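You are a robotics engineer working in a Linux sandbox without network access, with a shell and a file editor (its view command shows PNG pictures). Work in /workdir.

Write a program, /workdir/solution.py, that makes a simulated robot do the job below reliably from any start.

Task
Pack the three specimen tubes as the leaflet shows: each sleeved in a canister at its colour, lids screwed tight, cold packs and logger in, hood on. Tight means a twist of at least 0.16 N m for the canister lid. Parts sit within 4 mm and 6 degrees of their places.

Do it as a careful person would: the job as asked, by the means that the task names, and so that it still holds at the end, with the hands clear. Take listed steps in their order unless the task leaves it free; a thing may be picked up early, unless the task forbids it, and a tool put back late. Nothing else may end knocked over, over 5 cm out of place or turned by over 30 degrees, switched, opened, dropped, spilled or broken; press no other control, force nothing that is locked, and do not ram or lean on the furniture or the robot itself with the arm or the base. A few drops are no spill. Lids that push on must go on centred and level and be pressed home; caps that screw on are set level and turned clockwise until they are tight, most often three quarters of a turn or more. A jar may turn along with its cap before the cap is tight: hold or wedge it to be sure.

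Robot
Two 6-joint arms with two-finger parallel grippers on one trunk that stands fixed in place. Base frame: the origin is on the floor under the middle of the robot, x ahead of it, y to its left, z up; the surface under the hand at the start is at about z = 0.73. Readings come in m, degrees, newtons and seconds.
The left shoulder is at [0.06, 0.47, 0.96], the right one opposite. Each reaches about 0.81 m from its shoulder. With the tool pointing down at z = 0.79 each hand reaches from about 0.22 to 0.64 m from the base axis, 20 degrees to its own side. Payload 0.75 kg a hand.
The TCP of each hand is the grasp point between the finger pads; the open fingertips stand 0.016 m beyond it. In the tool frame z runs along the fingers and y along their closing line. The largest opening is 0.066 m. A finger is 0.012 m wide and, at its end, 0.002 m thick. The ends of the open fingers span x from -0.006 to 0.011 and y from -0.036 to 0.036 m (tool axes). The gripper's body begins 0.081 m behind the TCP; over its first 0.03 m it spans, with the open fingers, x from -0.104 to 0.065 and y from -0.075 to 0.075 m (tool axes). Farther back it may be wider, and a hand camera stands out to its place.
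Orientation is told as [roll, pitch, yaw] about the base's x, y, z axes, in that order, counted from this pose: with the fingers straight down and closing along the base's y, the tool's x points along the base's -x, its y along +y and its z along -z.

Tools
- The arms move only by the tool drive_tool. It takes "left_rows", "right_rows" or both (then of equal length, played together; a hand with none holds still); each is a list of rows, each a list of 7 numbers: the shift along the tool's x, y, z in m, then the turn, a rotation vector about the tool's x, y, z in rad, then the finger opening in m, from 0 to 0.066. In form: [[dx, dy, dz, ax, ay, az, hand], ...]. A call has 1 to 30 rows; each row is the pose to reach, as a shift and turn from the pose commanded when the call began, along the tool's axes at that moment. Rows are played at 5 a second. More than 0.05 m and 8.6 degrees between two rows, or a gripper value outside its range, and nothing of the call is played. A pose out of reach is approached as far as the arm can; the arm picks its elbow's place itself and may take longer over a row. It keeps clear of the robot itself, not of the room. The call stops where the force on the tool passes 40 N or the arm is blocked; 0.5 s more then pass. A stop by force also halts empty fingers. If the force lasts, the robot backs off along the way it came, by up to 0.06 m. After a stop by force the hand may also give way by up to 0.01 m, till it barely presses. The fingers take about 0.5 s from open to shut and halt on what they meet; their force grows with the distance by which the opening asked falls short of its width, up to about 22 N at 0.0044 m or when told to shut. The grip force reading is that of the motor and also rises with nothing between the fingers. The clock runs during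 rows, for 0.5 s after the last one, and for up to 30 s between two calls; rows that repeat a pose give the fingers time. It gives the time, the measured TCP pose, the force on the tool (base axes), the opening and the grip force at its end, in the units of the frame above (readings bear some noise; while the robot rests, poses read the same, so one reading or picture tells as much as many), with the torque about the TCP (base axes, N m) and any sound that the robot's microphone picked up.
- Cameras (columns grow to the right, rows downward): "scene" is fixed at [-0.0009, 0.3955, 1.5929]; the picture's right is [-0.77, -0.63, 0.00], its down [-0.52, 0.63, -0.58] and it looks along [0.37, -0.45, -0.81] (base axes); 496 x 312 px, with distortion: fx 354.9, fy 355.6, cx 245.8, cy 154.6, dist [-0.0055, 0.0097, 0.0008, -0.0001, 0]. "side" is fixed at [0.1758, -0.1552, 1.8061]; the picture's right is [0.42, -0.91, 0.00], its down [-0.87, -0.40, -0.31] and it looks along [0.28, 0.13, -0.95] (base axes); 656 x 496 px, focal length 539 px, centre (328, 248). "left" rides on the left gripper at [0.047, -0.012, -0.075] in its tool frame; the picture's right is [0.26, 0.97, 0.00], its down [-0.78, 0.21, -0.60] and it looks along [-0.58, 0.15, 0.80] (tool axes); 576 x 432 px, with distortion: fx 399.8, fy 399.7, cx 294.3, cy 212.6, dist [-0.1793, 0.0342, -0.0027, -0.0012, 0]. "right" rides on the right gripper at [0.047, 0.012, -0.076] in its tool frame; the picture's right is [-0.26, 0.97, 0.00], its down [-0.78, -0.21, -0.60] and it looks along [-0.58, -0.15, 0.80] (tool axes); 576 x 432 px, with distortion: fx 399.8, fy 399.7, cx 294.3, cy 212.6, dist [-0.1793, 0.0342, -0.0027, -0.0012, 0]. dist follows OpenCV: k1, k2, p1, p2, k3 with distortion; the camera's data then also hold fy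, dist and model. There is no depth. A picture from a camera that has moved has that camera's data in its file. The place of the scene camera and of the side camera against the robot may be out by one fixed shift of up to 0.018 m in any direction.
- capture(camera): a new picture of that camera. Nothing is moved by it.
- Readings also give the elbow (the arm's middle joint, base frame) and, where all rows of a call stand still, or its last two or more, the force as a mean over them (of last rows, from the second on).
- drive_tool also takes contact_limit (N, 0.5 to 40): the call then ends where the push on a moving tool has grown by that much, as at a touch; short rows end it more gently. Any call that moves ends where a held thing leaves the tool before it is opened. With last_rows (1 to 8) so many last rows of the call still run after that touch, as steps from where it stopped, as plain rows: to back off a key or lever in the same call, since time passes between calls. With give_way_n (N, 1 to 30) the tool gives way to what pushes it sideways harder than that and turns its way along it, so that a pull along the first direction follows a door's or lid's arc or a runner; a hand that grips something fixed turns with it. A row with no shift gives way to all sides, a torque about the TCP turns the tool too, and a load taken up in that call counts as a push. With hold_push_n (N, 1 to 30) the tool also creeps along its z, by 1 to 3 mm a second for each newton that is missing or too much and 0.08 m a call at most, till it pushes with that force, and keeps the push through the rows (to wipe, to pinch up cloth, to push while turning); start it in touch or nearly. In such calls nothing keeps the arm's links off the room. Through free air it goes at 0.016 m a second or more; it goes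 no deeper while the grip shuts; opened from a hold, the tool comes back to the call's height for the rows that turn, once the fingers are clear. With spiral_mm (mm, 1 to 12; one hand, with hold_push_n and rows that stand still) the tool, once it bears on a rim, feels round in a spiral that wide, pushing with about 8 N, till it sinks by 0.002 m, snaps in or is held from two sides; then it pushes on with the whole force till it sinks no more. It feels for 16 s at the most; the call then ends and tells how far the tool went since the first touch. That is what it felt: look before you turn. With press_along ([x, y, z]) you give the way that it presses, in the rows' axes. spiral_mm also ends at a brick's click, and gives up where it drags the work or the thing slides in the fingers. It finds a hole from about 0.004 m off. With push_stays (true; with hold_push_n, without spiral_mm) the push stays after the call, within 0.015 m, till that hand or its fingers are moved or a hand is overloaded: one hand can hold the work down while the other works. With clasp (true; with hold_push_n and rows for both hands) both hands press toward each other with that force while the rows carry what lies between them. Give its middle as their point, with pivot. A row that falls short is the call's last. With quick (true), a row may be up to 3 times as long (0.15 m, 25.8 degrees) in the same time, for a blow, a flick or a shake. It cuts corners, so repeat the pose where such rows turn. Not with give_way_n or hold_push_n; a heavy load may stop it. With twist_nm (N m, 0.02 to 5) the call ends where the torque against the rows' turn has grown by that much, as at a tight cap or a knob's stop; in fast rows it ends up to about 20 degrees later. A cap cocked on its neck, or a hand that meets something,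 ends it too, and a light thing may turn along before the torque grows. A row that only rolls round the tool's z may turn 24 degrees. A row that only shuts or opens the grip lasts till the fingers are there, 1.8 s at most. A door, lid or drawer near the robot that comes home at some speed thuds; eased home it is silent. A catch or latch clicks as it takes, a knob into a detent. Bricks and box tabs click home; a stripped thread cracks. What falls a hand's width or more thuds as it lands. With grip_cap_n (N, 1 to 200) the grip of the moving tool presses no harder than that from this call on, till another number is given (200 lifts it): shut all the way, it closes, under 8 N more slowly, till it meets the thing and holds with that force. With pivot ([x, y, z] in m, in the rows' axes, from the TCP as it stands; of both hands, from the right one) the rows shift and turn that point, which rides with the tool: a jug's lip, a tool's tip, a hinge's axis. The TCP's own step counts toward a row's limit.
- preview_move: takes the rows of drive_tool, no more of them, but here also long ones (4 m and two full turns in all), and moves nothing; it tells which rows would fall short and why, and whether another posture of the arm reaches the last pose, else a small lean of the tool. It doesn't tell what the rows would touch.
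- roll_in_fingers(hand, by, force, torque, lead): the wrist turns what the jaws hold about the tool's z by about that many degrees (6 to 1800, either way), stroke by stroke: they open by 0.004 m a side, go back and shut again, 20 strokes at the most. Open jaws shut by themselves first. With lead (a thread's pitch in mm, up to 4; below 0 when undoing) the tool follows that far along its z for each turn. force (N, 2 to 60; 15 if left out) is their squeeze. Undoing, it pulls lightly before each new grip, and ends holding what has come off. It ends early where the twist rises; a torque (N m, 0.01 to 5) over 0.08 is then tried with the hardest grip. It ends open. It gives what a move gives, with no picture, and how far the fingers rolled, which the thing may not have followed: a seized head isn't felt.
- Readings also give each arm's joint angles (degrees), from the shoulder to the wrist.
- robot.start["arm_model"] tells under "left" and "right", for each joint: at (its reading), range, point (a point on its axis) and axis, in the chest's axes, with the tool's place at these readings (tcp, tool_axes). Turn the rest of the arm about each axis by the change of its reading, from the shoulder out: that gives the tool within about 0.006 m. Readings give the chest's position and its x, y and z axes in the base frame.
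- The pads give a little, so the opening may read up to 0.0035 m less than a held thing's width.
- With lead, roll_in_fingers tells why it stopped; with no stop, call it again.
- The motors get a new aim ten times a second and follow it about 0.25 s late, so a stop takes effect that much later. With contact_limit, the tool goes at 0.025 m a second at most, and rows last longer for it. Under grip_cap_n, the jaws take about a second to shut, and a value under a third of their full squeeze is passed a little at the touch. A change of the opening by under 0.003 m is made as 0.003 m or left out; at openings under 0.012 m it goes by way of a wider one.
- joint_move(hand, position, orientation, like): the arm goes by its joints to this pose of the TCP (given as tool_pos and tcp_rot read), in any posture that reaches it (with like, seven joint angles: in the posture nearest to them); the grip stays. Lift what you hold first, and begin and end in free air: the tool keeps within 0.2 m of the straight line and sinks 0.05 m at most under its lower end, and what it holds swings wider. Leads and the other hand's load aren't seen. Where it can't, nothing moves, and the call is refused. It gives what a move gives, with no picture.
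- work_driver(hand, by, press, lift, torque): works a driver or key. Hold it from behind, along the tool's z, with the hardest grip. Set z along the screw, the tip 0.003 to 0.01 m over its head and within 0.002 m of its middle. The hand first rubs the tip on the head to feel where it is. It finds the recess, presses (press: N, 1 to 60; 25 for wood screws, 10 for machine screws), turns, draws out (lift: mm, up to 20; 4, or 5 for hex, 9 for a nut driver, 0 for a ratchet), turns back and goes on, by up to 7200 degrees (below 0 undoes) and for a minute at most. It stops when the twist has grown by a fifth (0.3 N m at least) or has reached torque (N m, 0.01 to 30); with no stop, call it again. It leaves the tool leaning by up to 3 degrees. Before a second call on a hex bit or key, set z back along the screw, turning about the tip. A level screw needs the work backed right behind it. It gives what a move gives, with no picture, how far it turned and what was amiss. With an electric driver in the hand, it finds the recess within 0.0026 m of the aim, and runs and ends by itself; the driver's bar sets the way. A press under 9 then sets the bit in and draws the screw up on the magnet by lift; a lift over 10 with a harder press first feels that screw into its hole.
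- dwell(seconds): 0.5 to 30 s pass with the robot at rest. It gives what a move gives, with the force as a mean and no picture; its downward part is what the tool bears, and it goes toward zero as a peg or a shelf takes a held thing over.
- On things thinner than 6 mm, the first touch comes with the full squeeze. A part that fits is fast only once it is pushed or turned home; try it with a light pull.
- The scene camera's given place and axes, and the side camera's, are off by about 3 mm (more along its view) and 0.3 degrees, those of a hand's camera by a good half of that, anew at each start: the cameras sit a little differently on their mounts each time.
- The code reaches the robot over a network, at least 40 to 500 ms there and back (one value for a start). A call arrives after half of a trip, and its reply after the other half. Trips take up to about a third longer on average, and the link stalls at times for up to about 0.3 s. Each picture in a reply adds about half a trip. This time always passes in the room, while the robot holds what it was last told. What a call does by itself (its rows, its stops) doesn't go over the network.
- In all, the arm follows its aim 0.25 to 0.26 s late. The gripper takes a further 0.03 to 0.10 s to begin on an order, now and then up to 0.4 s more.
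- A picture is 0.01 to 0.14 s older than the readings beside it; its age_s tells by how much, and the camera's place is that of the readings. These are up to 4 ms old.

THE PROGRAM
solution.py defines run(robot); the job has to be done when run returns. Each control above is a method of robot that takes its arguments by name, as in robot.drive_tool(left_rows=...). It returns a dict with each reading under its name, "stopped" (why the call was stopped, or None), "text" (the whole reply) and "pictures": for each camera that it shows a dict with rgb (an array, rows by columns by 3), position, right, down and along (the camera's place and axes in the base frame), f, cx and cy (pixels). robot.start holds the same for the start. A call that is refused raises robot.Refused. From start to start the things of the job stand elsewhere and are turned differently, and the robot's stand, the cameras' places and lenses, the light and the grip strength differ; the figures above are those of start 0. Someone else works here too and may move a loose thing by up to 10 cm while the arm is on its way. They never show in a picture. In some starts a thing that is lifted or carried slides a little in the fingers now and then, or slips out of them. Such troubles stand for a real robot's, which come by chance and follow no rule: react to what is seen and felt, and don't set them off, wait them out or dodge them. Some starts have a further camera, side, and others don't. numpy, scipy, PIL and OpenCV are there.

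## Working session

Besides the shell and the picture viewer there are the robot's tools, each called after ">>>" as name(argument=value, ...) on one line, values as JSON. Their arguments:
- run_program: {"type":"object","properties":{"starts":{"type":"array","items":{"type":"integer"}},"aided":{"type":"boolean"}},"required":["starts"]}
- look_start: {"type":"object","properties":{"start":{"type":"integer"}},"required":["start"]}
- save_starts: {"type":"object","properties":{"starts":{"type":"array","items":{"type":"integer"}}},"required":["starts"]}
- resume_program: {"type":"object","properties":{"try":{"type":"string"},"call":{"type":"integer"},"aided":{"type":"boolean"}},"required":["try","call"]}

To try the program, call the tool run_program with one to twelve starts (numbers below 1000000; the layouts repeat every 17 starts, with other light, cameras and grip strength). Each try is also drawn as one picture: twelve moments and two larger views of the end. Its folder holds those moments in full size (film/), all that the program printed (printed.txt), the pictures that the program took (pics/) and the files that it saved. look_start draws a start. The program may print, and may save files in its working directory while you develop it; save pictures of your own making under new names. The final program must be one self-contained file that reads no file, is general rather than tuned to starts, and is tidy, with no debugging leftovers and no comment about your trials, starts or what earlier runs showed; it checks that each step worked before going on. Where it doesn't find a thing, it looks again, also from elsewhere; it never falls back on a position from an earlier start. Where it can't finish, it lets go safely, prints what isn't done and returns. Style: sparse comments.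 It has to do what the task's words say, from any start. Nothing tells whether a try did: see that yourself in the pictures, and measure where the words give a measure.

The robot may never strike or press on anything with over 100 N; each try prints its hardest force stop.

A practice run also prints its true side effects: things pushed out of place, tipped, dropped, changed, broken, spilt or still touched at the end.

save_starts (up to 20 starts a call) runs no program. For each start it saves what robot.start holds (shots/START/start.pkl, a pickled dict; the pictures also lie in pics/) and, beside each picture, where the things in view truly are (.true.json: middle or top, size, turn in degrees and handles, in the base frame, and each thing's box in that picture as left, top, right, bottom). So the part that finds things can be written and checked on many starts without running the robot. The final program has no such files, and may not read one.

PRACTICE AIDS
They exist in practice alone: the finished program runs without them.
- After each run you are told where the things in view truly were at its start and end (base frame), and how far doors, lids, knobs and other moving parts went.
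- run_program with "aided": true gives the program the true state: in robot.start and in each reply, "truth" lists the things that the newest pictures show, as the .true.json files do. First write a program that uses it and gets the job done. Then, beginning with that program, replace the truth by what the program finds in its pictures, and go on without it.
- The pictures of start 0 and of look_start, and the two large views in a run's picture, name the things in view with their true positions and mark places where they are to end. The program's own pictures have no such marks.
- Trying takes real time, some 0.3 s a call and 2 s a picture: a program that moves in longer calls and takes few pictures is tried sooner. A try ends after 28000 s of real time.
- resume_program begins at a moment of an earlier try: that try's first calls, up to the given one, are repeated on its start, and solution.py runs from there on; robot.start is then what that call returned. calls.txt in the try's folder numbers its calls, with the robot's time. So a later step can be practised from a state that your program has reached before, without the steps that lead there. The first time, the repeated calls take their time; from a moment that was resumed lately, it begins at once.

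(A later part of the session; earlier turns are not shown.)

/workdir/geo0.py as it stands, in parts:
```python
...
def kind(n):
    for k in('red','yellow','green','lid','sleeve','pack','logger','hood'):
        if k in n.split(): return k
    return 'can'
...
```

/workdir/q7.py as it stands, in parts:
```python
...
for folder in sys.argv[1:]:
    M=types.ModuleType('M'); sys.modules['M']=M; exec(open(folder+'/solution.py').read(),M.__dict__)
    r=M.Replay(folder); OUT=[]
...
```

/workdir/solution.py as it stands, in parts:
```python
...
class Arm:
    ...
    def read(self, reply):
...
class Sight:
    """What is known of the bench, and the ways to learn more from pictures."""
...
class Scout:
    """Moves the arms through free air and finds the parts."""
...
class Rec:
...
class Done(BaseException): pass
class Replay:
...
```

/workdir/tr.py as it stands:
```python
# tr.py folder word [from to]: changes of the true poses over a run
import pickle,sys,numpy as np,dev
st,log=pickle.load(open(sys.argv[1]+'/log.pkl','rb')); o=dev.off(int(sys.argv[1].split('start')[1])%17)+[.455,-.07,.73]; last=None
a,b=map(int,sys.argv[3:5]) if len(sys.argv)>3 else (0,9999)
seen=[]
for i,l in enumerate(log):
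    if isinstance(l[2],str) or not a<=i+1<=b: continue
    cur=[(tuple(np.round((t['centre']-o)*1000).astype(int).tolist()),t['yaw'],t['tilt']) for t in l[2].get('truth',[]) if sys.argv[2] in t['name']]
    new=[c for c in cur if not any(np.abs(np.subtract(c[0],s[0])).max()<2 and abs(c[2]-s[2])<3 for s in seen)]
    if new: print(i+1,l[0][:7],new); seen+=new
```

>>> run_program(starts=[0,3,7,10,13,16], aided=true)

```text
start 0: the program ran to its end; ended at 1161 s after 419 calls; force stops 0; side effects: none; picture: runs/015_start0/film.png
truly, at the start (base frame, m): square canister middle [0.405, 0.3, 0.771], turned -90.0 degrees; absorbent sleeve middle [0.468, 0.313, 0.776], turned -30.0 degrees; red capped specimen tube middle [0.56, 0.22, 0.786], turned -90.0 degrees; square canister middle [0.405, 0.22, 0.771], turned -90.0 degrees; absorbent sleeve middle [0.506, 0.216, 0.776], turned 169.0 degrees; yellow capped specimen tube middle [0.56, 0.14, 0.786], turned -90.0 degrees; square canister middle [0.41, 0.106, 0.771], turned 117.0 degrees; absorbent sleeve middle [0.508, 0.145, 0.776], turned -124.0 degrees; green capped specimen tube middle [0.56, 0.3, 0.786], turned -90.0 degrees; slim cold pack middle [0.302, -0.413, 0.775], turned -90.0 degrees; slim cold pack middle [0.302, -0.297, 0.775], turned -90.0 degrees; slim cold pack middle [0.358, -0.413, 0.775], turned -90.0 degrees; slim cold pack middle [0.358, -0.297, 0.775], turned -90.0 degrees; temperature logger middle [0.3, -0.13, 0.776], turned -90.0 degrees; shipper hood middle [0.495, -0.365, 0.801], turned -90.0 degrees; canister lid middle [0.32, 0.3, 0.763], turned -90.0 degrees
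truly, at the end (base frame, m): square canister middle [0.405, 0.3, 0.771], turned -90.0 degrees; absorbent sleeve middle [0.455, -0.069, 0.796], turned -30.0 degrees; red capped specimen tube middle [0.56, 0.22, 0.786], turned -90.0 degrees; square canister middle [0.405, 0.22, 0.771], turned -90.0 degrees; absorbent sleeve middle [0.507, 0.216, 0.776], turned 169.0 degrees; yellow capped specimen tube middle [0.455, -0.069, 0.808], turned -107.0 degrees; square canister middle [0.455, -0.069, 0.787], turned -180.0 degrees; absorbent sleeve middle [0.508, 0.145, 0.776], turned -124.0 degrees; green capped specimen tube middle [0.56, 0.3, 0.786], turned -90.0 degrees; slim cold pack middle [0.302, -0.413, 0.775], turned -90.0 degrees; slim cold pack middle [0.31, -0.298, 0.775], turned -90.0 degrees; slim cold pack middle [0.358, -0.413, 0.775], turned -90.0 degrees; slim cold pack middle [0.397, -0.133, 0.787], turned -90.0 degrees; temperature logger middle [0.397, -0.069, 0.788], turned -90.0 degrees; shipper hood middle [0.455, -0.07, 0.84], turned -90.0 degrees; canister lid middle [0.32, 0.3, 0.763], turned -90.0 degrees
Packed: all steps are done.
cpu 145 setbacks 8

start 3: the program ran to its end; ended at 1326 s after 521 calls; force stops 0; side effects: none; picture: runs/015_start3/film.png
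truly, at the start (base frame, m): square canister middle [0.461, 0.318, 0.769], turned 161.0 degrees; absorbent sleeve middle [0.562, 0.362, 0.747], turned 177.0 degrees; red capped specimen tube middle [0.61, 0.17, 0.786], turned -90.0 degrees; square canister middle [0.437, 0.205, 0.771], turned -72.0 degrees; absorbent sleeve middle [0.505, 0.216, 0.776], turned -25.0 degrees; yellow capped specimen tube middle [0.61, 0.09, 0.786], turned -90.0 degrees; square canister middle [0.457, 0.123, 0.771], turned 124.0 degrees; absorbent sleeve middle [0.535, 0.09, 0.776], turned -90.0 degrees; green capped specimen tube middle [0.61, 0.25, 0.786], turned -90.0 degrees; slim cold pack middle [0.409, -0.598, 0.739], turned -157.0 degrees; slim cold pack middle [0.352, -0.347, 0.775], turned -90.0 degrees; slim cold pack middle [0.408, -0.463, 0.775], turned -90.0 degrees; slim cold pack middle [0.408, -0.347, 0.775], turned -90.0 degrees; temperature logger middle [0.35, -0.18, 0.776], turned -90.0 degrees; shipper hood middle [0.545, -0.415, 0.801], turned -90.0 degrees; canister lid middle [0.329, 0.273, 0.763], turned 132.0 degrees
truly, at the end (base frame, m): square canister middle [0.461, 0.318, 0.769], turned 161.0 degrees; absorbent sleeve middle [0.504, -0.12, 0.796], turned 74.0 degrees; red capped specimen tube middle [0.61, 0.17, 0.786], turned -90.0 degrees; square canister middle [0.437, 0.205, 0.771], turned -72.0 degrees; absorbent sleeve middle [0.505, 0.216, 0.776], turned -25.0 degrees; yellow capped specimen tube middle [0.504, -0.12, 0.808], turned -81.0 degrees; square canister middle [0.505, -0.119, 0.787], turned 0.0 degrees; absorbent sleeve middle [0.535, 0.09, 0.776], turned -90.0 degrees; green capped specimen tube middle [0.61, 0.25, 0.786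], turned -90.0 degrees; slim cold pack middle [0.409, -0.598, 0.739], turned -157.0 degrees; slim cold pack middle [0.446, -0.183, 0.787], turned -90.0 degrees; slim cold pack middle [0.408, -0.463, 0.775], turned -90.0 degrees; slim cold pack middle [0.424, -0.346, 0.772], turned -90.0 degrees; temperature logger middle [0.447, -0.12, 0.788], turned -90.0 degrees; shipper hood middle [0.504, -0.12, 0.84], turned -90.0 degrees; canister lid middle [0.331, 0.273, 0.763], turned 133.0 degrees
Packed: all steps are done.
cpu 181 setbacks 7

start 7: the program ran to its end; ended at 1641 s after 645 calls; force stops 0; side effects: none; picture: runs/015_start7/film.png
truly, at the start (base frame, m): square canister middle [0.467, 0.438, 0.771], turned 22.0 degrees; absorbent sleeve middle [0.547, 0.405, 0.776], turned -118.0 degrees; red capped specimen tube middle [0.61, 0.32, 0.786], turned -90.0 degrees; square canister middle [0.455, 0.32, 0.771], turned -90.0 degrees; absorbent sleeve middle [0.519, 0.314, 0.776], turned -83.0 degrees; yellow capped specimen tube middle [0.61, 0.24, 0.786], turned -90.0 degrees; square canister middle [0.474, 0.215, 0.771], turned -112.0 degrees; absorbent sleeve middle [0.562, 0.221, 0.776], turned 147.0 degrees; green capped specimen tube middle [0.61, 0.4, 0.786], turned -90.0 degrees; slim cold pack middle [0.379, -0.384, 0.771], turned 6.0 degrees; slim cold pack middle [0.312, -0.24, 0.771], turned -89.0 degrees; slim cold pack middle [0.408, -0.313, 0.775], turned -90.0 degrees; slim cold pack middle [0.408, -0.197, 0.775], turned -90.0 degrees; temperature logger middle [0.35, -0.03, 0.776], turned -90.0 degrees; shipper hood middle [0.545, -0.265, 0.801], turned -90.0 degrees; canister lid middle [0.323, 0.391,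 0.763], turned -161.0 degrees
truly, at the end (base frame, m): square canister middle [0.467, 0.438, 0.771], turned 22.0 degrees; absorbent sleeve middle [0.504, 0.028, 0.796], turned -162.0 degrees; red capped specimen tube middle [0.61, 0.32, 0.786], turned -90.0 degrees; square canister middle [0.455, 0.32, 0.771], turned -90.0 degrees; absorbent sleeve middle [0.517, 0.313, 0.776], turned -81.0 degrees; yellow capped specimen tube middle [0.503, 0.027, 0.808], turned -89.0 degrees; square canister middle [0.504, 0.029, 0.787], turned 0.0 degrees; absorbent sleeve middle [0.562, 0.221, 0.776], turned 148.0 degrees; green capped specimen tube middle [0.61, 0.4, 0.786], turned -90.0 degrees; slim cold pack middle [0.379, -0.384, 0.771], turned 6.0 degrees; slim cold pack middle [0.312, -0.24, 0.771], turned -89.0 degrees; slim cold pack middle [0.408, -0.313, 0.775], turned -90.0 degrees; slim cold pack middle [0.447, -0.034, 0.787], turned -90.0 degrees; temperature logger middle [0.35, 0.006, 0.763], turned 90.0 degrees; shipper hood middle [0.505, 0.03, 0.84], turned -90.0 degrees; canister lid middle [0.504, 0.029, 0.838], turned -130.0 degrees
FAILED logger no logger is to be seen
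Packed: all steps are done.
cpu 322 setbacks 11

start 10: the program ran to its end; ended at 1388 s after 492 calls; force stops 0; side effects: none; picture: runs/015_start10/film.png
truly, at the start (base frame, m): square canister middle [0.461, 0.37, 0.771], turned 142.0 degrees; absorbent sleeve middle [0.535, 0.35, 0.776], turned -90.0 degrees; red capped specimen tube middle [0.61, 0.27, 0.786], turned -90.0 degrees; square canister middle [0.438, 0.287, 0.771], turned -112.0 degrees; absorbent sleeve middle [0.535, 0.27, 0.776], turned -90.0 degrees; yellow capped specimen tube middle [0.61, 0.19, 0.786], turned -90.0 degrees; square canister middle [0.455, 0.19, 0.771], turned -90.0 degrees; absorbent sleeve middle [0.552, 0.215, 0.776], turned -121.0 degrees; green capped specimen tube middle [0.61, 0.35, 0.786], turned -90.0 degrees; slim cold pack middle [0.321, -0.424, 0.771], turned 126.0 degrees; slim cold pack middle [0.316, -0.252, 0.771], turned -79.0 degrees; slim cold pack middle [0.408, -0.363, 0.775], turned -90.0 degrees; slim cold pack middle [0.408, -0.247, 0.775], turned -90.0 degrees; temperature logger middle [0.35, -0.08, 0.776], turned -90.0 degrees; shipper hood middle [0.545, -0.315, 0.801], turned -90.0 degrees; canister lid middle [0.348, 0.359, 0.763], turned 56.0 degrees
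truly, at the end (base frame, m): square canister middle [0.461, 0.37, 0.771], turned 142.0 degrees; absorbent sleeve middle [0.534, 0.35, 0.776], turned -90.0 degrees; red capped specimen tube middle [0.61, 0.27, 0.786], turned -90.0 degrees; square canister middle [0.438, 0.287, 0.771], turned -112.0 degrees; absorbent sleeve middle [0.535, 0.27, 0.776], turned -90.0 degrees; yellow capped specimen tube middle [0.504, -0.02, 0.808], turned -92.0 degrees; square canister middle [0.504, -0.019, 0.787], turned -180.0 degrees; absorbent sleeve middle [0.504, -0.019, 0.796], turned -122.0 degrees; green capped specimen tube middle [0.61, 0.35, 0.786], turned -90.0 degrees; slim cold pack middle [0.321, -0.424, 0.771], turned 126.0 degrees; slim cold pack middle [0.316, -0.252, 0.771], turned -79.0 degrees; slim cold pack middle [0.408, -0.363, 0.775], turned -90.0 degrees; slim cold pack middle [0.448, -0.082, 0.787], turned -90.0 degrees; temperature logger middle [0.377, -0.08, 0.759], turned -91.0 degrees; shipper hood middle [0.506, -0.02, 0.84], turned -90.0 degrees; canister lid middle [0.504, -0.019, 0.838], turned 100.0 degrees
FAILED logger no logger is to be seen
Packed: all steps are done.
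cpu 158 setbacks 11

start 13: the program ran to its end; ended at 1224 s after 436 calls; force stops 0; side effects: none; picture: runs/015_start13/film.png
truly, at the start (base frame, m): square canister middle [0.455, 0.3, 0.771], turned -90.0 degrees; absorbent sleeve middle [0.549, 0.284, 0.776], turned -170.0 degrees; red capped specimen tube middle [0.61, 0.22, 0.786], turned -90.0 degrees; square canister middle [0.462, 0.21, 0.771], turned -43.0 degrees; absorbent sleeve middle [0.535, 0.22, 0.776], turned -90.0 degrees; yellow capped specimen tube middle [0.61, 0.14, 0.786], turned -90.0 degrees; square canister middle [0.455, 0.14, 0.771], turned -90.0 degrees; absorbent sleeve middle [0.54, 0.115, 0.776], turned -160.0 degrees; green capped specimen tube middle [0.61, 0.3, 0.786], turned -90.0 degrees; slim cold pack middle [0.352, -0.413, 0.775], turned -90.0 degrees; slim cold pack middle [0.352, -0.297, 0.775], turned -90.0 degrees; slim cold pack middle [0.408, -0.413, 0.775], turned -90.0 degrees; slim cold pack middle [0.408, -0.297, 0.775], turned -90.0 degrees; temperature logger middle [0.35, -0.13, 0.776], turned -90.0 degrees; shipper hood middle [0.545, -0.365, 0.801], turned -90.0 degrees; canister lid middle [0.353, 0.3, 0.763], turned 159.0 degrees
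truly, at the end (base frame, m): square canister middle [0.455, 0.3, 0.771], turned -90.0 degrees; absorbent sleeve middle [0.549, 0.284, 0.776], turned -170.0 degrees; red capped specimen tube middle [0.61, 0.22, 0.786], turned -90.0 degrees; square canister middle [0.462, 0.21, 0.771], turned -43.0 degrees; absorbent sleeve middle [0.504, -0.069, 0.796], turned -134.0 degrees; yellow capped specimen tube middle [0.504, -0.069, 0.808], turned -109.0 degrees; square canister middle [0.505, -0.068, 0.787], turned 180.0 degrees; absorbent sleeve middle [0.541, 0.113, 0.776], turned -161.0 degrees; green capped specimen tube middle [0.61, 0.3, 0.786], turned -90.0 degrees; slim cold pack middle [0.447, -0.132, 0.787], turned -90.0 degrees; slim cold pack middle [0.352, -0.297, 0.775], turned -90.0 degrees; slim cold pack middle [0.408, -0.413, 0.775], turned -90.0 degrees; slim cold pack middle [0.393, -0.298, 0.772], turned -90.0 degrees; temperature logger middle [0.351, -0.166, 0.763], turned 90.0 degrees; shipper hood middle [0.506, -0.069, 0.84], turned -90.0 degrees; canister lid middle [0.353, 0.3, 0.763], turned 159.0 degrees
FAILED logger no logger can be brought
Packed: all steps are done.
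cpu 118 setbacks 11

start 16: the program ran to its end; ended at 1580 s after 606 calls; force stops 0; side effects: none; picture: runs/015_start16/film.png
truly, at the start (base frame, m): square canister middle [0.505, 0.35, 0.771], turned -90.0 degrees; absorbent sleeve middle [0.57, 0.366, 0.776], turned -106.0 degrees; red capped specimen tube middle [0.66, 0.27, 0.786], turned -90.0 degrees; square canister middle [0.505, 0.27, 0.771], turned -90.0 degrees; absorbent sleeve middle [0.599, 0.26, 0.776], turned -59.0 degrees; yellow capped specimen tube middle [0.66, 0.19, 0.786], turned -90.0 degrees; square canister middle [0.505, 0.19, 0.771], turned -90.0 degrees; absorbent sleeve middle [0.566, 0.148, 0.776], turned 96.0 degrees; green capped specimen tube middle [0.66, 0.35, 0.786], turned -90.0 degrees; slim cold pack middle [0.402, -0.363, 0.775], turned -90.0 degrees; slim cold pack middle [0.402, -0.247, 0.775], turned -90.0 degrees; slim cold pack middle [0.458, -0.363, 0.775], turned -90.0 degrees; slim cold pack middle [0.458, -0.247, 0.775], turned -90.0 degrees; temperature logger middle [0.4, -0.08, 0.776], turned -90.0 degrees; shipper hood middle [0.595, -0.315, 0.801], turned -90.0 degrees; canister lid middle [0.42, 0.35, 0.763], turned -90.0 degrees
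truly, at the end (base frame, m): square canister middle [0.505, 0.35, 0.771], turned -90.0 degrees; absorbent sleeve middle [0.555, -0.02, 0.796], turned -75.0 degrees; red capped specimen tube middle [0.66, 0.27, 0.786], turned -90.0 degrees; square canister middle [0.505, 0.27, 0.771], turned -90.0 degrees; absorbent sleeve middle [0.603, 0.259, 0.776], turned -59.0 degrees; yellow capped specimen tube middle [0.555, -0.019, 0.808], turned -105.0 degrees; square canister middle [0.556, -0.021, 0.787], turned 90.0 degrees; absorbent sleeve middle [0.566, 0.148, 0.776], turned 96.0 degrees; green capped specimen tube middle [0.66, 0.35, 0.786], turned -90.0 degrees; slim cold pack middle [0.402, -0.363, 0.775], turned -90.0 degrees; slim cold pack middle [0.401, -0.247, 0.775], turned -90.0 degrees; slim cold pack middle [0.458, -0.363, 0.775], turned -90.0 degrees; slim cold pack middle [0.498, -0.082, 0.787], turned -91.0 degrees; temperature logger middle [0.427, -0.08, 0.758], turned -90.0 degrees; shipper hood middle [0.556, -0.02, 0.84], turned -90.0 degrees; canister lid middle [0.42, 0.35, 0.763], turned -90.0 degrees
FAILED logger no logger can be brought
FAILED hood no progress
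Packed: all steps are done.
cpu 134 setbacks 12
```

```bash
cd /workdir; for s in 7 10 13 16; do echo == $s; sed -n '/INJECT logger/,$p' runs/015_start$s/notes.txt | grep -v '^#\|^servo\|^move\|^settle\|flip' | sed 's/np.float64//g; s/  */ /g' | cut -c1-170 | awk '/^seed/{n++; if(n>8) next} {print}' | head -42; python tr.py runs/015_start$s logger | tail -3; done
```

```text
== 7
INJECT logger (-154.3 -61.7 101.2 | yaw -90.5 tilt 1.3)
SETBACK injected: the held thing left the tool
lose logger (-154.2 -63.3 133.6 | yaw -90.7 tilt 1.8)
below logger [(0.33), (0.25), (0.22)]
search ['logger'] [-0.27 -0.02 -0.03 0.06]
homes logger [(0.0, (0.54))]
seed logger [0. 0. 1.] 0.73 0.25 (-263.4 31.0 34.0 | yaw 104.6 tilt 0.1)
seed logger [0. 0. 1.] 0.7 0.25 (-271.0 9.9 34.0 | yaw -112.6 tilt 0.0)
seed logger [0. 0. 1.] 0.69 0.0 (-257.4 67.0 34.3 | yaw 127.0 tilt 4.8)
seed logger [0. 0. 1.] 0.64 0.32 (-263.3 -25.2 34.0 | yaw 44.2 tilt 0.0)
seed logger [0. 0. 1.] 0.63 0.0 (-254.3 44.1 34.0 | yaw 85.1 tilt 0.4)
seed logger [1. 0. 0.] 0.68 0.35 (-277.2 23.0 13.0 | yaw 6.0 tilt 90.0)
seed logger [-1. -0. -0.] 0.67 0.26 (-278.3 35.8 13.0 | yaw -147.6 tilt 90.0)
seed logger [-1. -0. -0.] 0.66 0.0 (-259.6 18.1 12.8 | yaw -133.7 tilt 90.3)
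search ['logger'] [-0.27 -0.18 -0.03 0.02]
homes logger [((0.23), (0.48))]
search ['logger'] [-0.28 -0.02 0.15 0.52]
homes logger [(0.0, (0.51))]
search ['logger'] [-0.28 -0.56 0.15 0.02]
homes logger [(0.0, (0.48))]
search ['logger'] [-0.28 -0.02 0.15 0.52]
homes logger [((0.15), (0.44))]
search ['logger'] [-0.28 -0.56 0.15 0.02]
homes logger [((0.26), (0.48))]
search ['logger'] [-0.28 -0.02 0.15 0.52]
homes logger [((0.16), (0.41))]
search ['logger'] [-0.28 -0.56 0.15 0.02]
homes logger [((0.16), (0.53))]
search ['logger'] [-0.28 -0.02 0.15 0.52]
homes logger [(0.0, (0.43))]
search ['logger'] [-0.28 -0.56 0.15 0.02]
homes logger [(0.0, (0.52))]
search ['logger'] [-0.28 -0.02 0.15 0.52]
homes logger [((0.2), (0.48))]
search ['logger'] [-0.28 -0.56 0.15 0.02]
homes logger [((0.29), (0.49))]
SETBACK no logger is to be seen
search ['logger'] [-0.28 -0.02 0.15 0.52]
homes logger [(0.0, (0.38))]
search ['logger'] [-0.28 -0.56 0.15 0.02]
homes logger [((0.23), (0.5))]
search ['logger'] [-0.28 -0.02 0.15 0.52]
237 drive_t [((-155, -61, 77), -90.0, 1)]
239 drive_t [((-155, -62, 100), -90.0, 1)]
240 drive_t [((-155, -24, 33), 90.0, 113)]
== 10
INJECT logger (-156.9 -59.6 113.9 | yaw -89.3 tilt 0.5)
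SETBACK injected: the held thing left the tool
lose logger (-156.4 -59.8 143.4 | yaw -89.0 tilt 0.5)
below logger [(0.17), (0.17), (0.17)]
search ['logger'] [-0.28 -0.02 -0.04 0.06]
homes logger [((0.36), (0.5))]
seed logger [0. 0. 1.] 0.79 0.31 (-286.5 23.4 34.0 | yaw -112.0 tilt 0.0)
seed logger [0. 0. 1.] 0.78 0.21 (-277.9 -9.4 34.0 | yaw 43.8 tilt 0.0)
seed logger [0. 0. 1.] 0.7 0.26 (-279.4 66.1 34.0 | yaw 134.6 tilt 0.0)
seed logger [0. 0. 1.] 0.66 0.2 (-267.7 17.4 34.0 | yaw -103.1 tilt 0.0)
seed logger [0. 0. 1.] 0.65 0.31 (-164.7 -49.0 41.8 | yaw -90.7 tilt 7.6)
seed logger [-1. -0. -0.] 0.75 0.32 (-295.4 34.8 13.0 | yaw 158.6 tilt 90.0)
seed logger [1. 0. 0.] 0.71 0.39 (-294.3 25.7 13.0 | yaw -6.6 tilt 90.0)
seed logger [0. 1. 0.] 0.71 0.3 (-274.9 -0.6 8.5 | yaw 160.3 tilt 90.0)
found logger (-277.6 1.8 13.0 | yaw -19.3 tilt 90.0) 0.43
 reconsider 0.09 []
inspect logger None
search ['logger'] [-0.28 -0.02 0.15 0.52]
homes logger [((0.28), (0.59))]
found logger (-296.1 17.3 8.5 | yaw 135.2 tilt 90.0) 0.4
SETBACK no logger is to be seen
 reconsider 0.05 []
inspect logger None
search ['logger'] [-0.28 -0.02 0.15 0.52]
homes logger [((0.21), (0.54))]
found logger (-295.8 17.9 8.5 | yaw 134.8 tilt 90.0) 0.38
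SETBACK no logger is to be seen
 reconsider 0.07 []
inspect logger None
search ['logger'] [-0.28 -0.02 0.15 0.52]
homes logger [((0.3), (0.62))]
search ['logger'] [-0.28 -0.56 0.15 0.02]
homes logger [((0.43), (0.44))]
found logger (-153.4 -58.4 46.0 | yaw -90.2 tilt 0.0) 0.43
SETBACK no logger is to be seen
 reconsider 0.11 []
inspect logger None
search ['logger'] [-0.28 -0.02 0.15 0.52]
homes logger [((0.22), (0.53))]
search ['logger'] [-0.28 -0.56 0.15 0.02]
homes logger [((0.29), (0.46))]
search ['logger'] [-0.28 -0.02 0.15 0.52]
240 drive_t [((-156, -60, 73), -90.0, 0)]
242 drive_t [((-157, -60, 112), -90.0, 0)]
243 drive_t [((-129, -60, 29), -91.0, 115)]
== 13
INJECT logger (-154.0 -57.8 130.2 | yaw -90.0 tilt 0.7)
SETBACK injected: the held thing left the tool
lose logger (-153.4 -59.2 159.7 | yaw -89.8 tilt 1.1)
below logger [(0.26), (0.23), (0.28)]
search ['logger'] [-0.27 -0.02 -0.03 0.06]
homes logger [((0.27), (0.44))]
seed logger [0. 0. 1.] 0.72 0.14 (-299.0 89.6 34.0 | yaw 58.3 tilt 0.0)
seed logger [0. 0. 1.] 0.63 0.23 (-289.8 56.0 34.0 | yaw 44.6 tilt 0.0)
seed logger [0. 0. 1.] 0.59 0.0 (-278.6 24.0 33.6 | yaw 0.5 tilt 5.3)
seed logger [0. 0. 1.] 0.53 0.0 (-206.7 -39.5 33.5 | yaw 106.2 tilt 8.2)
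seed logger [0. 0. 1.] 0.52 0.0 (-270.8 49.8 34.5 | yaw 61.0 tilt 4.4)
seed logger [0. 1. 0.] 0.63 0.39 (-286.3 61.9 8.5 | yaw 135.1 tilt 90.0)
seed logger [1. 0. 0.] 0.6 0.15 (-306.3 87.3 13.0 | yaw -122.8 tilt 90.0)
seed logger [-1. -0. -0.] 0.59 0.0 (-304.5 91.1 13.0 | yaw -40.7 tilt 90.4)
found logger (-286.3 61.9 8.5 | yaw 135.1 tilt 90.0) 0.39
 reconsider 0.08 []
inspect logger None
search ['logger'] [-0.28 -0.02 0.15 0.52]
homes logger [((0.24), (0.48))]
search ['logger'] [-0.28 -0.56 0.15 0.02]
homes logger [(0.0, (0.64))]
found logger (-150.4 -94.7 21.0 | yaw -175.7 tilt 90.0) 0.52
SETBACK no logger is to be seen
SETBACK no logger can be brought
SETBACK no logger can be brought
SETBACK no logger can be brought
FAILED logger no logger can be brought
plan hood 0.8 goal
pick hood right 0.72 166 [-0.5 2.5 1. -0.5 0.2 -0.4] (40.5 -292.0 72.1 | yaw 90.0 tilt 0.6) tilt 24
at grip [-0.3 -0.6 1.1 -0. 0. -0.2] [-2.4 -1.2 -0.1]
grasp hood 19.4
measure hood 1 0.27 115 [-0.6 -1.8 1.3 -0.3 -0.1 0.5] (40.2 -293.6 93.7 | yaw 90.4 tilt 0.6)
INJECT hood (40.4 -292.2 118.6 | yaw 90.0 tilt 0.4)
SETBACK injected: the held thing left the tool
lose hood (43.5 -291.6 150.6 | yaw 89.8 tilt 0.6)
below hood [(0.53), (0.53), (0.52), (0.52)]
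plan hood 1.4 goal
pick hood right 0.69 163 [ 0.1 3.1 0.1 -0.5 -0.3 -0.1] (39.4 -292.3 72.1 | yaw 90.2 tilt 0.6) tilt 24
at grip [ 0.2 -0.9 0.7 -0. 0. 0.1] [-0.5 -0.6 0.6]
grasp hood 19.4
measure hood 1 0.29 123 [ 0.8 -2.1 -0.6 0.4 -0.8 0.2] (41.6 -294.4 92.4 | yaw 90.1 tilt 0.7)
plan hood 0.2 held goal
293 drive_t [((-155, -59, 74), -90.0, 1)]
295 drive_t [((-154, -58, 129), -90.0, 1)]
296 drive_t [((-154, -95, 33), 90.0, 114)]
== 16
INJECT logger (-155.9 -60.1 105.8 | yaw -90.2 tilt 0.9)
SETBACK injected: the held thing left the tool
lose logger (-155.8 -59.9 136.4 | yaw -90.4 tilt 1.0)
below logger [(0.22), (0.14), (0.17)]
search ['logger'] [-0.28 -0.02 -0.04 0.06]
homes logger [(0.0, (0.43))]
seed logger [0. 0. 1.] 0.67 0.13 (-125.7 -38.0 43.1 | yaw 108.7 tilt 7.4)
seed logger [0. 0. 1.] 0.65 0.0 (-287.0 62.1 34.0 | yaw 82.9 tilt 0.3)
seed logger [0. 0. 1.] 0.62 0.23 (-301.7 40.3 34.0 | yaw 47.3 tilt 0.0)
seed logger [0. 0. 1.] 0.62 0.0 (-215.1 -36.8 34.0 | yaw 110.5 tilt 4.7)
seed logger [0. 0. 1.] 0.62 0.0 (-286.0 88.1 34.1 | yaw 84.3 tilt 2.0)
seed logger [0. 1. 0.] 0.65 0.18 (-295.8 85.5 8.5 | yaw 0.6 tilt 90.0)
seed logger [0. 1. 0.] 0.62 0.41 (-299.7 46.1 8.5 | yaw -43.1 tilt 90.0)
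seed logger [1. 0. 0.] 0.57 0.0 (-288.9 85.9 13.0 | yaw -25.6 tilt 90.0)
found logger (-299.7 46.1 8.5 | yaw -43.1 tilt 90.0) 0.41
 reconsider 0.07 []
inspect logger None
search ['logger'] [-0.28 -0.02 0.15 0.52]
homes logger [((0.17), (0.42))]
search ['logger'] [-0.28 -0.56 0.15 0.02]
homes logger [((0.34), (0.42))]
search ['logger'] [-0.28 -0.02 0.15 0.52]
homes logger [((0.29), (0.53))]
found logger (-89.9 -8.8 23.5 | yaw 178.8 tilt 89.7) 0.39
SETBACK no logger is to be seen
 reconsider 0.42 [('(-80.1 -18.0 16.3 | yaw 0.4 tilt 91.1)', (0.46))]
inspect logger ('(-86.6 -11.1 22.2 | yaw 160.6 tilt 86.4)', (0.47))
SETBACK no logger can be brought
SETBACK no logger can be brought
SETBACK no logger can be brought
FAILED logger no logger can be brought
plan hood 3.2 goal
pick hood right 0.73 155 [ 0.4 0.2 1. 0.3 0.2 -0.1] (40.6 -294.1 71.9 | yaw 90.0 tilt 0.3) tilt 57
at grip [-0.4 0.6 -1.9 0.1 0.3 0. ] [ 3.4 0.5 -1.7]
grasp hood 19.6
measure hood 1 0.45 143 [-0. 0.5 0.7 0.6 -0. 0. ] (39.2 -293.9 92.9 | yaw 90.0 tilt 0.7)
INJECT hood (39.4 -294.0 114.5 | yaw 90.1 tilt 0.1)
SETBACK injected: the held thing left the tool
lose hood (40.2 -293.1 149.1 | yaw 90.2 tilt 0.7)
below hood [(0.53), (0.52), (0.52), (0.52), (0.24)]
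plan hood 3.5 goal
pick hood right 0.8 157 [ 0.5 -0. -0. 0.3 -0.7 -0.1] (39.7 -294.7 72.1 | yaw 89.9 tilt 0.2) tilt 54
267 drive_t [((-156, -61, 74), -90.0, 0)]
269 drive_t [((-157, -60, 106), -90.0, 0)]
270 drive_t [((-129, -60, 29), -90.0, 115)]
```

```bash
cd /workdir && for s in 0 3 7 10 13 16; do echo == $s; sed '/INJECT logger/,$d' runs/015_start$s/notes.txt | grep '^INJECT\|^SETBACK\|^below\|^search\|^found\|^inspect\|^press\|^shove\|^gone' | sed -n '/INJECT/,$p' | grep -v injected | sed 's/np.float64//g; s/  */ /g' | cut -c1-110 ; done; tail -32 runs/015_start16/notes.txt | grep -v "^#\|servo\|move"| cut -c1-150
```

```text
== 0
INJECT canister (-44.7 176.9 111.8 | yaw 27.4 tilt 0.1)
below canister [(0.6), (0.6), (0.6), (0.59)]
SETBACK the canister is no longer where it was
below canister [(0.03)]
search ['canister'] [-0.16 0.06 0.08 0.3 ]
found canister (-138.7 204.2 41.0 | yaw 26.6 tilt 0.1) 0.64
INJECT sleeve (10.3 383.1 106.8 | yaw -0.5 tilt 4.1)
below sleeve [(0.1)]
search ['sleeve'] [-0.11 0.26 0.13 0.5 ]
found sleeve (22.0 324.4 25.7 | yaw -11.5 tilt 90.0) 0.56
inspect sleeve ('(22.7 324.4 26.0 | yaw -12.1 tilt 89.7)', (0.53))
INJECT yellow tube (102.6 209.8 145.4 | yaw -90.4 tilt 0.1)
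below yellow tube [(0.58), (0.58), (0.58), (0.19), (0.08)]
INJECT lid (-149.7 115.2 86.4 | yaw 0.7 tilt 1.4)
below lid [(0.63), (0.63), (0.63), (0.61)]
INJECT cold pack (-155.6 -231.0 104.5 | yaw -90.3 tilt 2.4)
below cold pack [(0.15), (0.14), (0.64), (0.52), (0.46)]
== 3
INJECT canister (-48.7 242.4 82.2 | yaw 33.3 tilt 2.2)
below canister [(0.52), (0.52), (0.52), (0.33)]
inspect sleeve ('(57.4 481.1 18.1 | yaw 176.9 tilt 89.7)', (0.51))
INJECT sleeve (56.5 482.4 78.0 | yaw 177.3 tilt 89.2)
below sleeve [(0.53)]
inspect sleeve ('(55.9 481.0 18.2 | yaw 177.1 tilt 90.4)', (0.52))
INJECT yellow tube (104.4 210.5 102.6 | yaw -90.0 tilt 1.4)
below yellow tube [(0.59), (0.59), (0.59), (0.2), (0.07)]
INJECT lid (-173.7 393.0 92.5 | yaw -0.2 tilt 1.4)
below lid [(0.64), (0.64), (0.64), (0.64)]
INJECT cold pack (-101.2 -228.9 116.4 | yaw -87.9 tilt 1.4)
below cold pack [(0.24), (0.26), (0.25)]
search ['cold pack'] [-0.22 -0.35 0.02 -0.11]
search ['cold pack'] [-0.28 -0.02 0.15 0.52]
search ['cold pack'] [-0.28 -0.56 0.15 0.02]
search ['cold pack'] [-0.28 -0.02 0.15 0.52]
search ['cold pack'] [-0.28 -0.56 0.15 0.02]
== 7
INJECT canister (-30.8 183.4 97.4 | yaw 67.6 tilt 1.1)
below canister [(0.41), (0.42), (0.4), (0.42)]
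inspect canister ('(-30.9 182.4 40.9 | yaw 67.2 tilt 1.7)', (0.45))
INJECT sleeve (11.6 283.2 70.4 | yaw -0.5 tilt 1.0)
below sleeve [(0.52), (0.52), (0.52)]
INJECT yellow tube (104.9 209.9 115.0 | yaw -90.2 tilt 0.9)
below yellow tube [(0.54), (0.54), (0.54), (0.14), (0.07)]
INJECT lid (-135.9 289.4 96.8 | yaw -1.4 tilt 1.1)
below lid [(0.68), (0.68), (0.68), (0.68)]
INJECT cold pack (-99.2 -227.4 99.8 | yaw -88.4 tilt 1.1)
below cold pack [(0.62), (0.62), (0.61), (0.38)]
== 10
INJECT canister (-50.7 209.5 110.7 | yaw -0.0 tilt 1.4)
below canister [(0.53), (0.54), (0.53), (0.53)]
INJECT sleeve (29.8 370.7 80.8 | yaw 0.8 tilt 2.1)
below sleeve [(0.64), (0.65), (0.65)]
INJECT yellow tube (103.8 210.8 142.6 | yaw -90.5 tilt 0.5)
below yellow tube [(0.22), (0.59), (0.6), (0.58), (0.09)]
INJECT lid (-134.0 289.8 60.3 | yaw 0.0 tilt 0.9)
below lid [(0.57), (0.57), (0.56), (0.56)]
INJECT cold pack (-97.6 -230.4 81.9 | yaw -89.2 tilt 5.4)
below cold pack [(0.54), (0.5), (0.36)]
== 13
INJECT canister (-50.1 209.6 64.2 | yaw 0.1 tilt 0.6)
below canister [(0.39), (0.39), (0.39), (0.39)]
inspect canister ('(-51.3 209.6 41.0 | yaw 0.3 tilt 0.4)', (0.56))
INJECT sleeve (36.0 184.0 124.0 | yaw 0.6 tilt 2.7)
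below sleeve [(0.53), (0.53)]
INJECT yellow tube (102.7 212.1 158.8 | yaw -90.1 tilt 0.4)
below yellow tube [(0.21), (0.26), (0.58), (0.57), (0.26)]
INJECT lid (-137.7 290.4 107.4 | yaw -1.3 tilt 1.4)
below lid [(0.7), (0.69), (0.7), (0.69)]
INJECT cold pack (-96.1 -227.2 93.1 | yaw -90.5 tilt 1.7)
below cold pack [(0.23), (0.17)]
search ['cold pack'] [-0.21 -0.35 0.03 -0.11]
search ['cold pack'] [-0.28 -0.02 0.15 0.52]
search ['cold pack'] [-0.28 -0.56 0.15 0.02]
found cold pack (-129.6 -227.4 41.0 | yaw 89.8 tilt 0.0) 0.43
inspect cold pack ('(-125.2 -228.9 38.5 | yaw 89.5 tilt 6.1)', (0.43))
== 16
INJECT canister (-49.1 210.5 87.6 | yaw 0.0 tilt 0.9)
below canister [(0.45), (0.44), (0.44), (0.44)]
inspect canister ('(-48.6 210.6 40.8 | yaw 0.2 tilt 0.4)', (0.5))
INJECT sleeve (46.2 279.5 90.3 | yaw 0.1 tilt 1.9)
below sleeve [(0.48), (0.48), (0.48)]
INJECT yellow tube (100.4 211.5 152.7 | yaw -90.5 tilt 0.8)
below yellow tube [(0.13), (0.17), (0.38), (0.62), (0.33)]
INJECT lid (-155.8 98.7 64.4 | yaw 0.7 tilt 0.8)
below lid [(0.61), (0.6), (0.61)]
INJECT cold pack (-153.9 -227.4 116.2 | yaw -90.3 tilt 0.4)
below cold pack [(0.55), (0.56), (0.55)]
measure hood 2 0.56 325 [ 0.2 -2.2 -0.9 -1.  -1.1  0.2] (-0.3 -0.8 212.1 | yaw 90.5 tilt 1.6)
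measure hood 2 0.59 321 [-0.2  0.  -0.1  0.1 -0.1  0.2] (-1.1 0.6 209.2 | yaw 90.3 tilt 0.2)
settle right [ 1.5 -1.   0.2]
settle right [ 0.8 -1.3  0.6]
settle right [-0.2 -0.9 -2. ]
  down to 2 miss [-2.59 -0.05 -1.37] [ 0.7 -0.4 -0.4] None
  down to 0 miss [-2.8  -0.25 -3.03] [1.1 0.8 0.8] None
left hood 0.71 444 [ 1.8  0.6  2.9  0.6 -0.5  0.5]
FAILED hood no progress
```

```bash
cd /workdir && export OMP_NUM_THREADS=1 && cat > cs.py <<'E'
# replays runs and saves the pictures and state at each hunt_below / scan hunt / reconsider, with the truth
import sys,types,pickle,numpy as np,cv2,dev
for folder in sys.argv[1:]:
    M=types.ModuleType('M'); sys.modules['M']=M; exec(open(folder+'/solution.py').read(),M.__dict__)
    r=M.Replay(folder); OUT=[]; o=dev.off(int(folder.split('start')[1])%17)+[.455,-.07,.73]
    def save(S,tag,kinds,pics,at):
        truth={}
        for l in r.log[max(0,r.i-12):r.i]:
            if not isinstance(l[2],str):
                for t in l[2].get('truth',[]):
                    if any(k.name.split()[-1] in t['name'] for k in kinds): truth[(t['name'],*np.round(t['centre'],2))]=(t['name'],np.round((t['centre']-o)*1000),t['yaw'],t['tilt'])
        OUT.append(dict(run=folder[5:],i=r.i,tag=tag,kinds=[k.name for k in kinds],at=at,truth=list(truth.values()),tray=S.tray.shape,parts=[(p.kind.name,p.T,p.placed) for p in S.parts],pics=list(pics)))
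    a=M.Sight.hunt_below
    def f(S,lost,pics): save(S,'below',[lost.kind],pics,lost.T); return a(S,lost,pics)
    M.Sight.hunt_below=f
    b=M.Sight.reconsider
    def g(S,part,pics): save(S,'again',[part.kind],pics,part.T); return b(S,part,pics)
    M.Sight.reconsider=g
    c=M.Scout.hunt; n=[0]
    def h(J,kinds,pics,box=M.ZONE):
        if isinstance(kinds,list):
            n[0]+=1
            if n[0]>9: raise M.Done('enough')
            save(J.sight,'scan',kinds,pics,box)
        return c(J,kinds,pics,box)
    M.Scout.hunt=h
    try: M.run_final(M.Rec(r))
    except BaseException as e: print('ended',repr(e))
    pickle.dump(OUT,open(folder+'/cases.pkl','wb')); print(folder,len(OUT),flush=True)
E
(python cs.py runs/015_start{7,13,0} > a.txt 2>&1 & python cs.py runs/015_start{3,10,16} > b.txt 2>&1; wait); cat a.txt b.txt; python tr.py runs/015_start3 pack 380 521| tail -4;  python tr.py runs/015_start13 pack | tail -12
```

```text
ended Done('enough')
runs/015_start7 16
FAILED logger no logger can be brought
Packed: all steps are done.
runs/015_start13 16
Packed: all steps are done.
runs/015_start0 14
ended Done('enough')
runs/015_start3 17
ended Done('enough')
runs/015_start10 19
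FAILED logger no logger can be brought
FAILED hood no progress
Packed: all steps are done.
runs/015_start16 15
380 capture [((-96, -478, 9), -157.0, 90), ((-59, -63, 57), -90.0, 0), ((-97, -343, 45), -90.0, 0), ((-81, -226, 42), -90.0, 41)]
1 joint_m [((-153, -343, 45), -90.0, 0), ((-153, -227, 45), -90.0, 0), ((-97, -343, 45), -90.0, 0), ((-97, -227, 45), -90.0, 0)]
219 drive_t [((-97, -226, 74), -90.0, 2)]
221 drive_t [((-96, -226, 92), -90.0, 2)]
222 drive_t [((-112, -228, 43), -90.0, 37)]
272 drive_t [((-156, -343, 72), -90.0, 2)]
274 drive_t [((-58, -61, 106), -90.0, 2)]
279 drive_t [((-59, -63, 97), -90.0, 1)]
281 drive_t [((-58, -63, 78), -90.0, 1)]
282 drive_t [((-59, -62, 61), -90.0, 1)]
283 drive_t [((-59, -62, 57), -90.0, 0)]
418 drive_t [((-112, -228, 42), -90.0, 40)]
```

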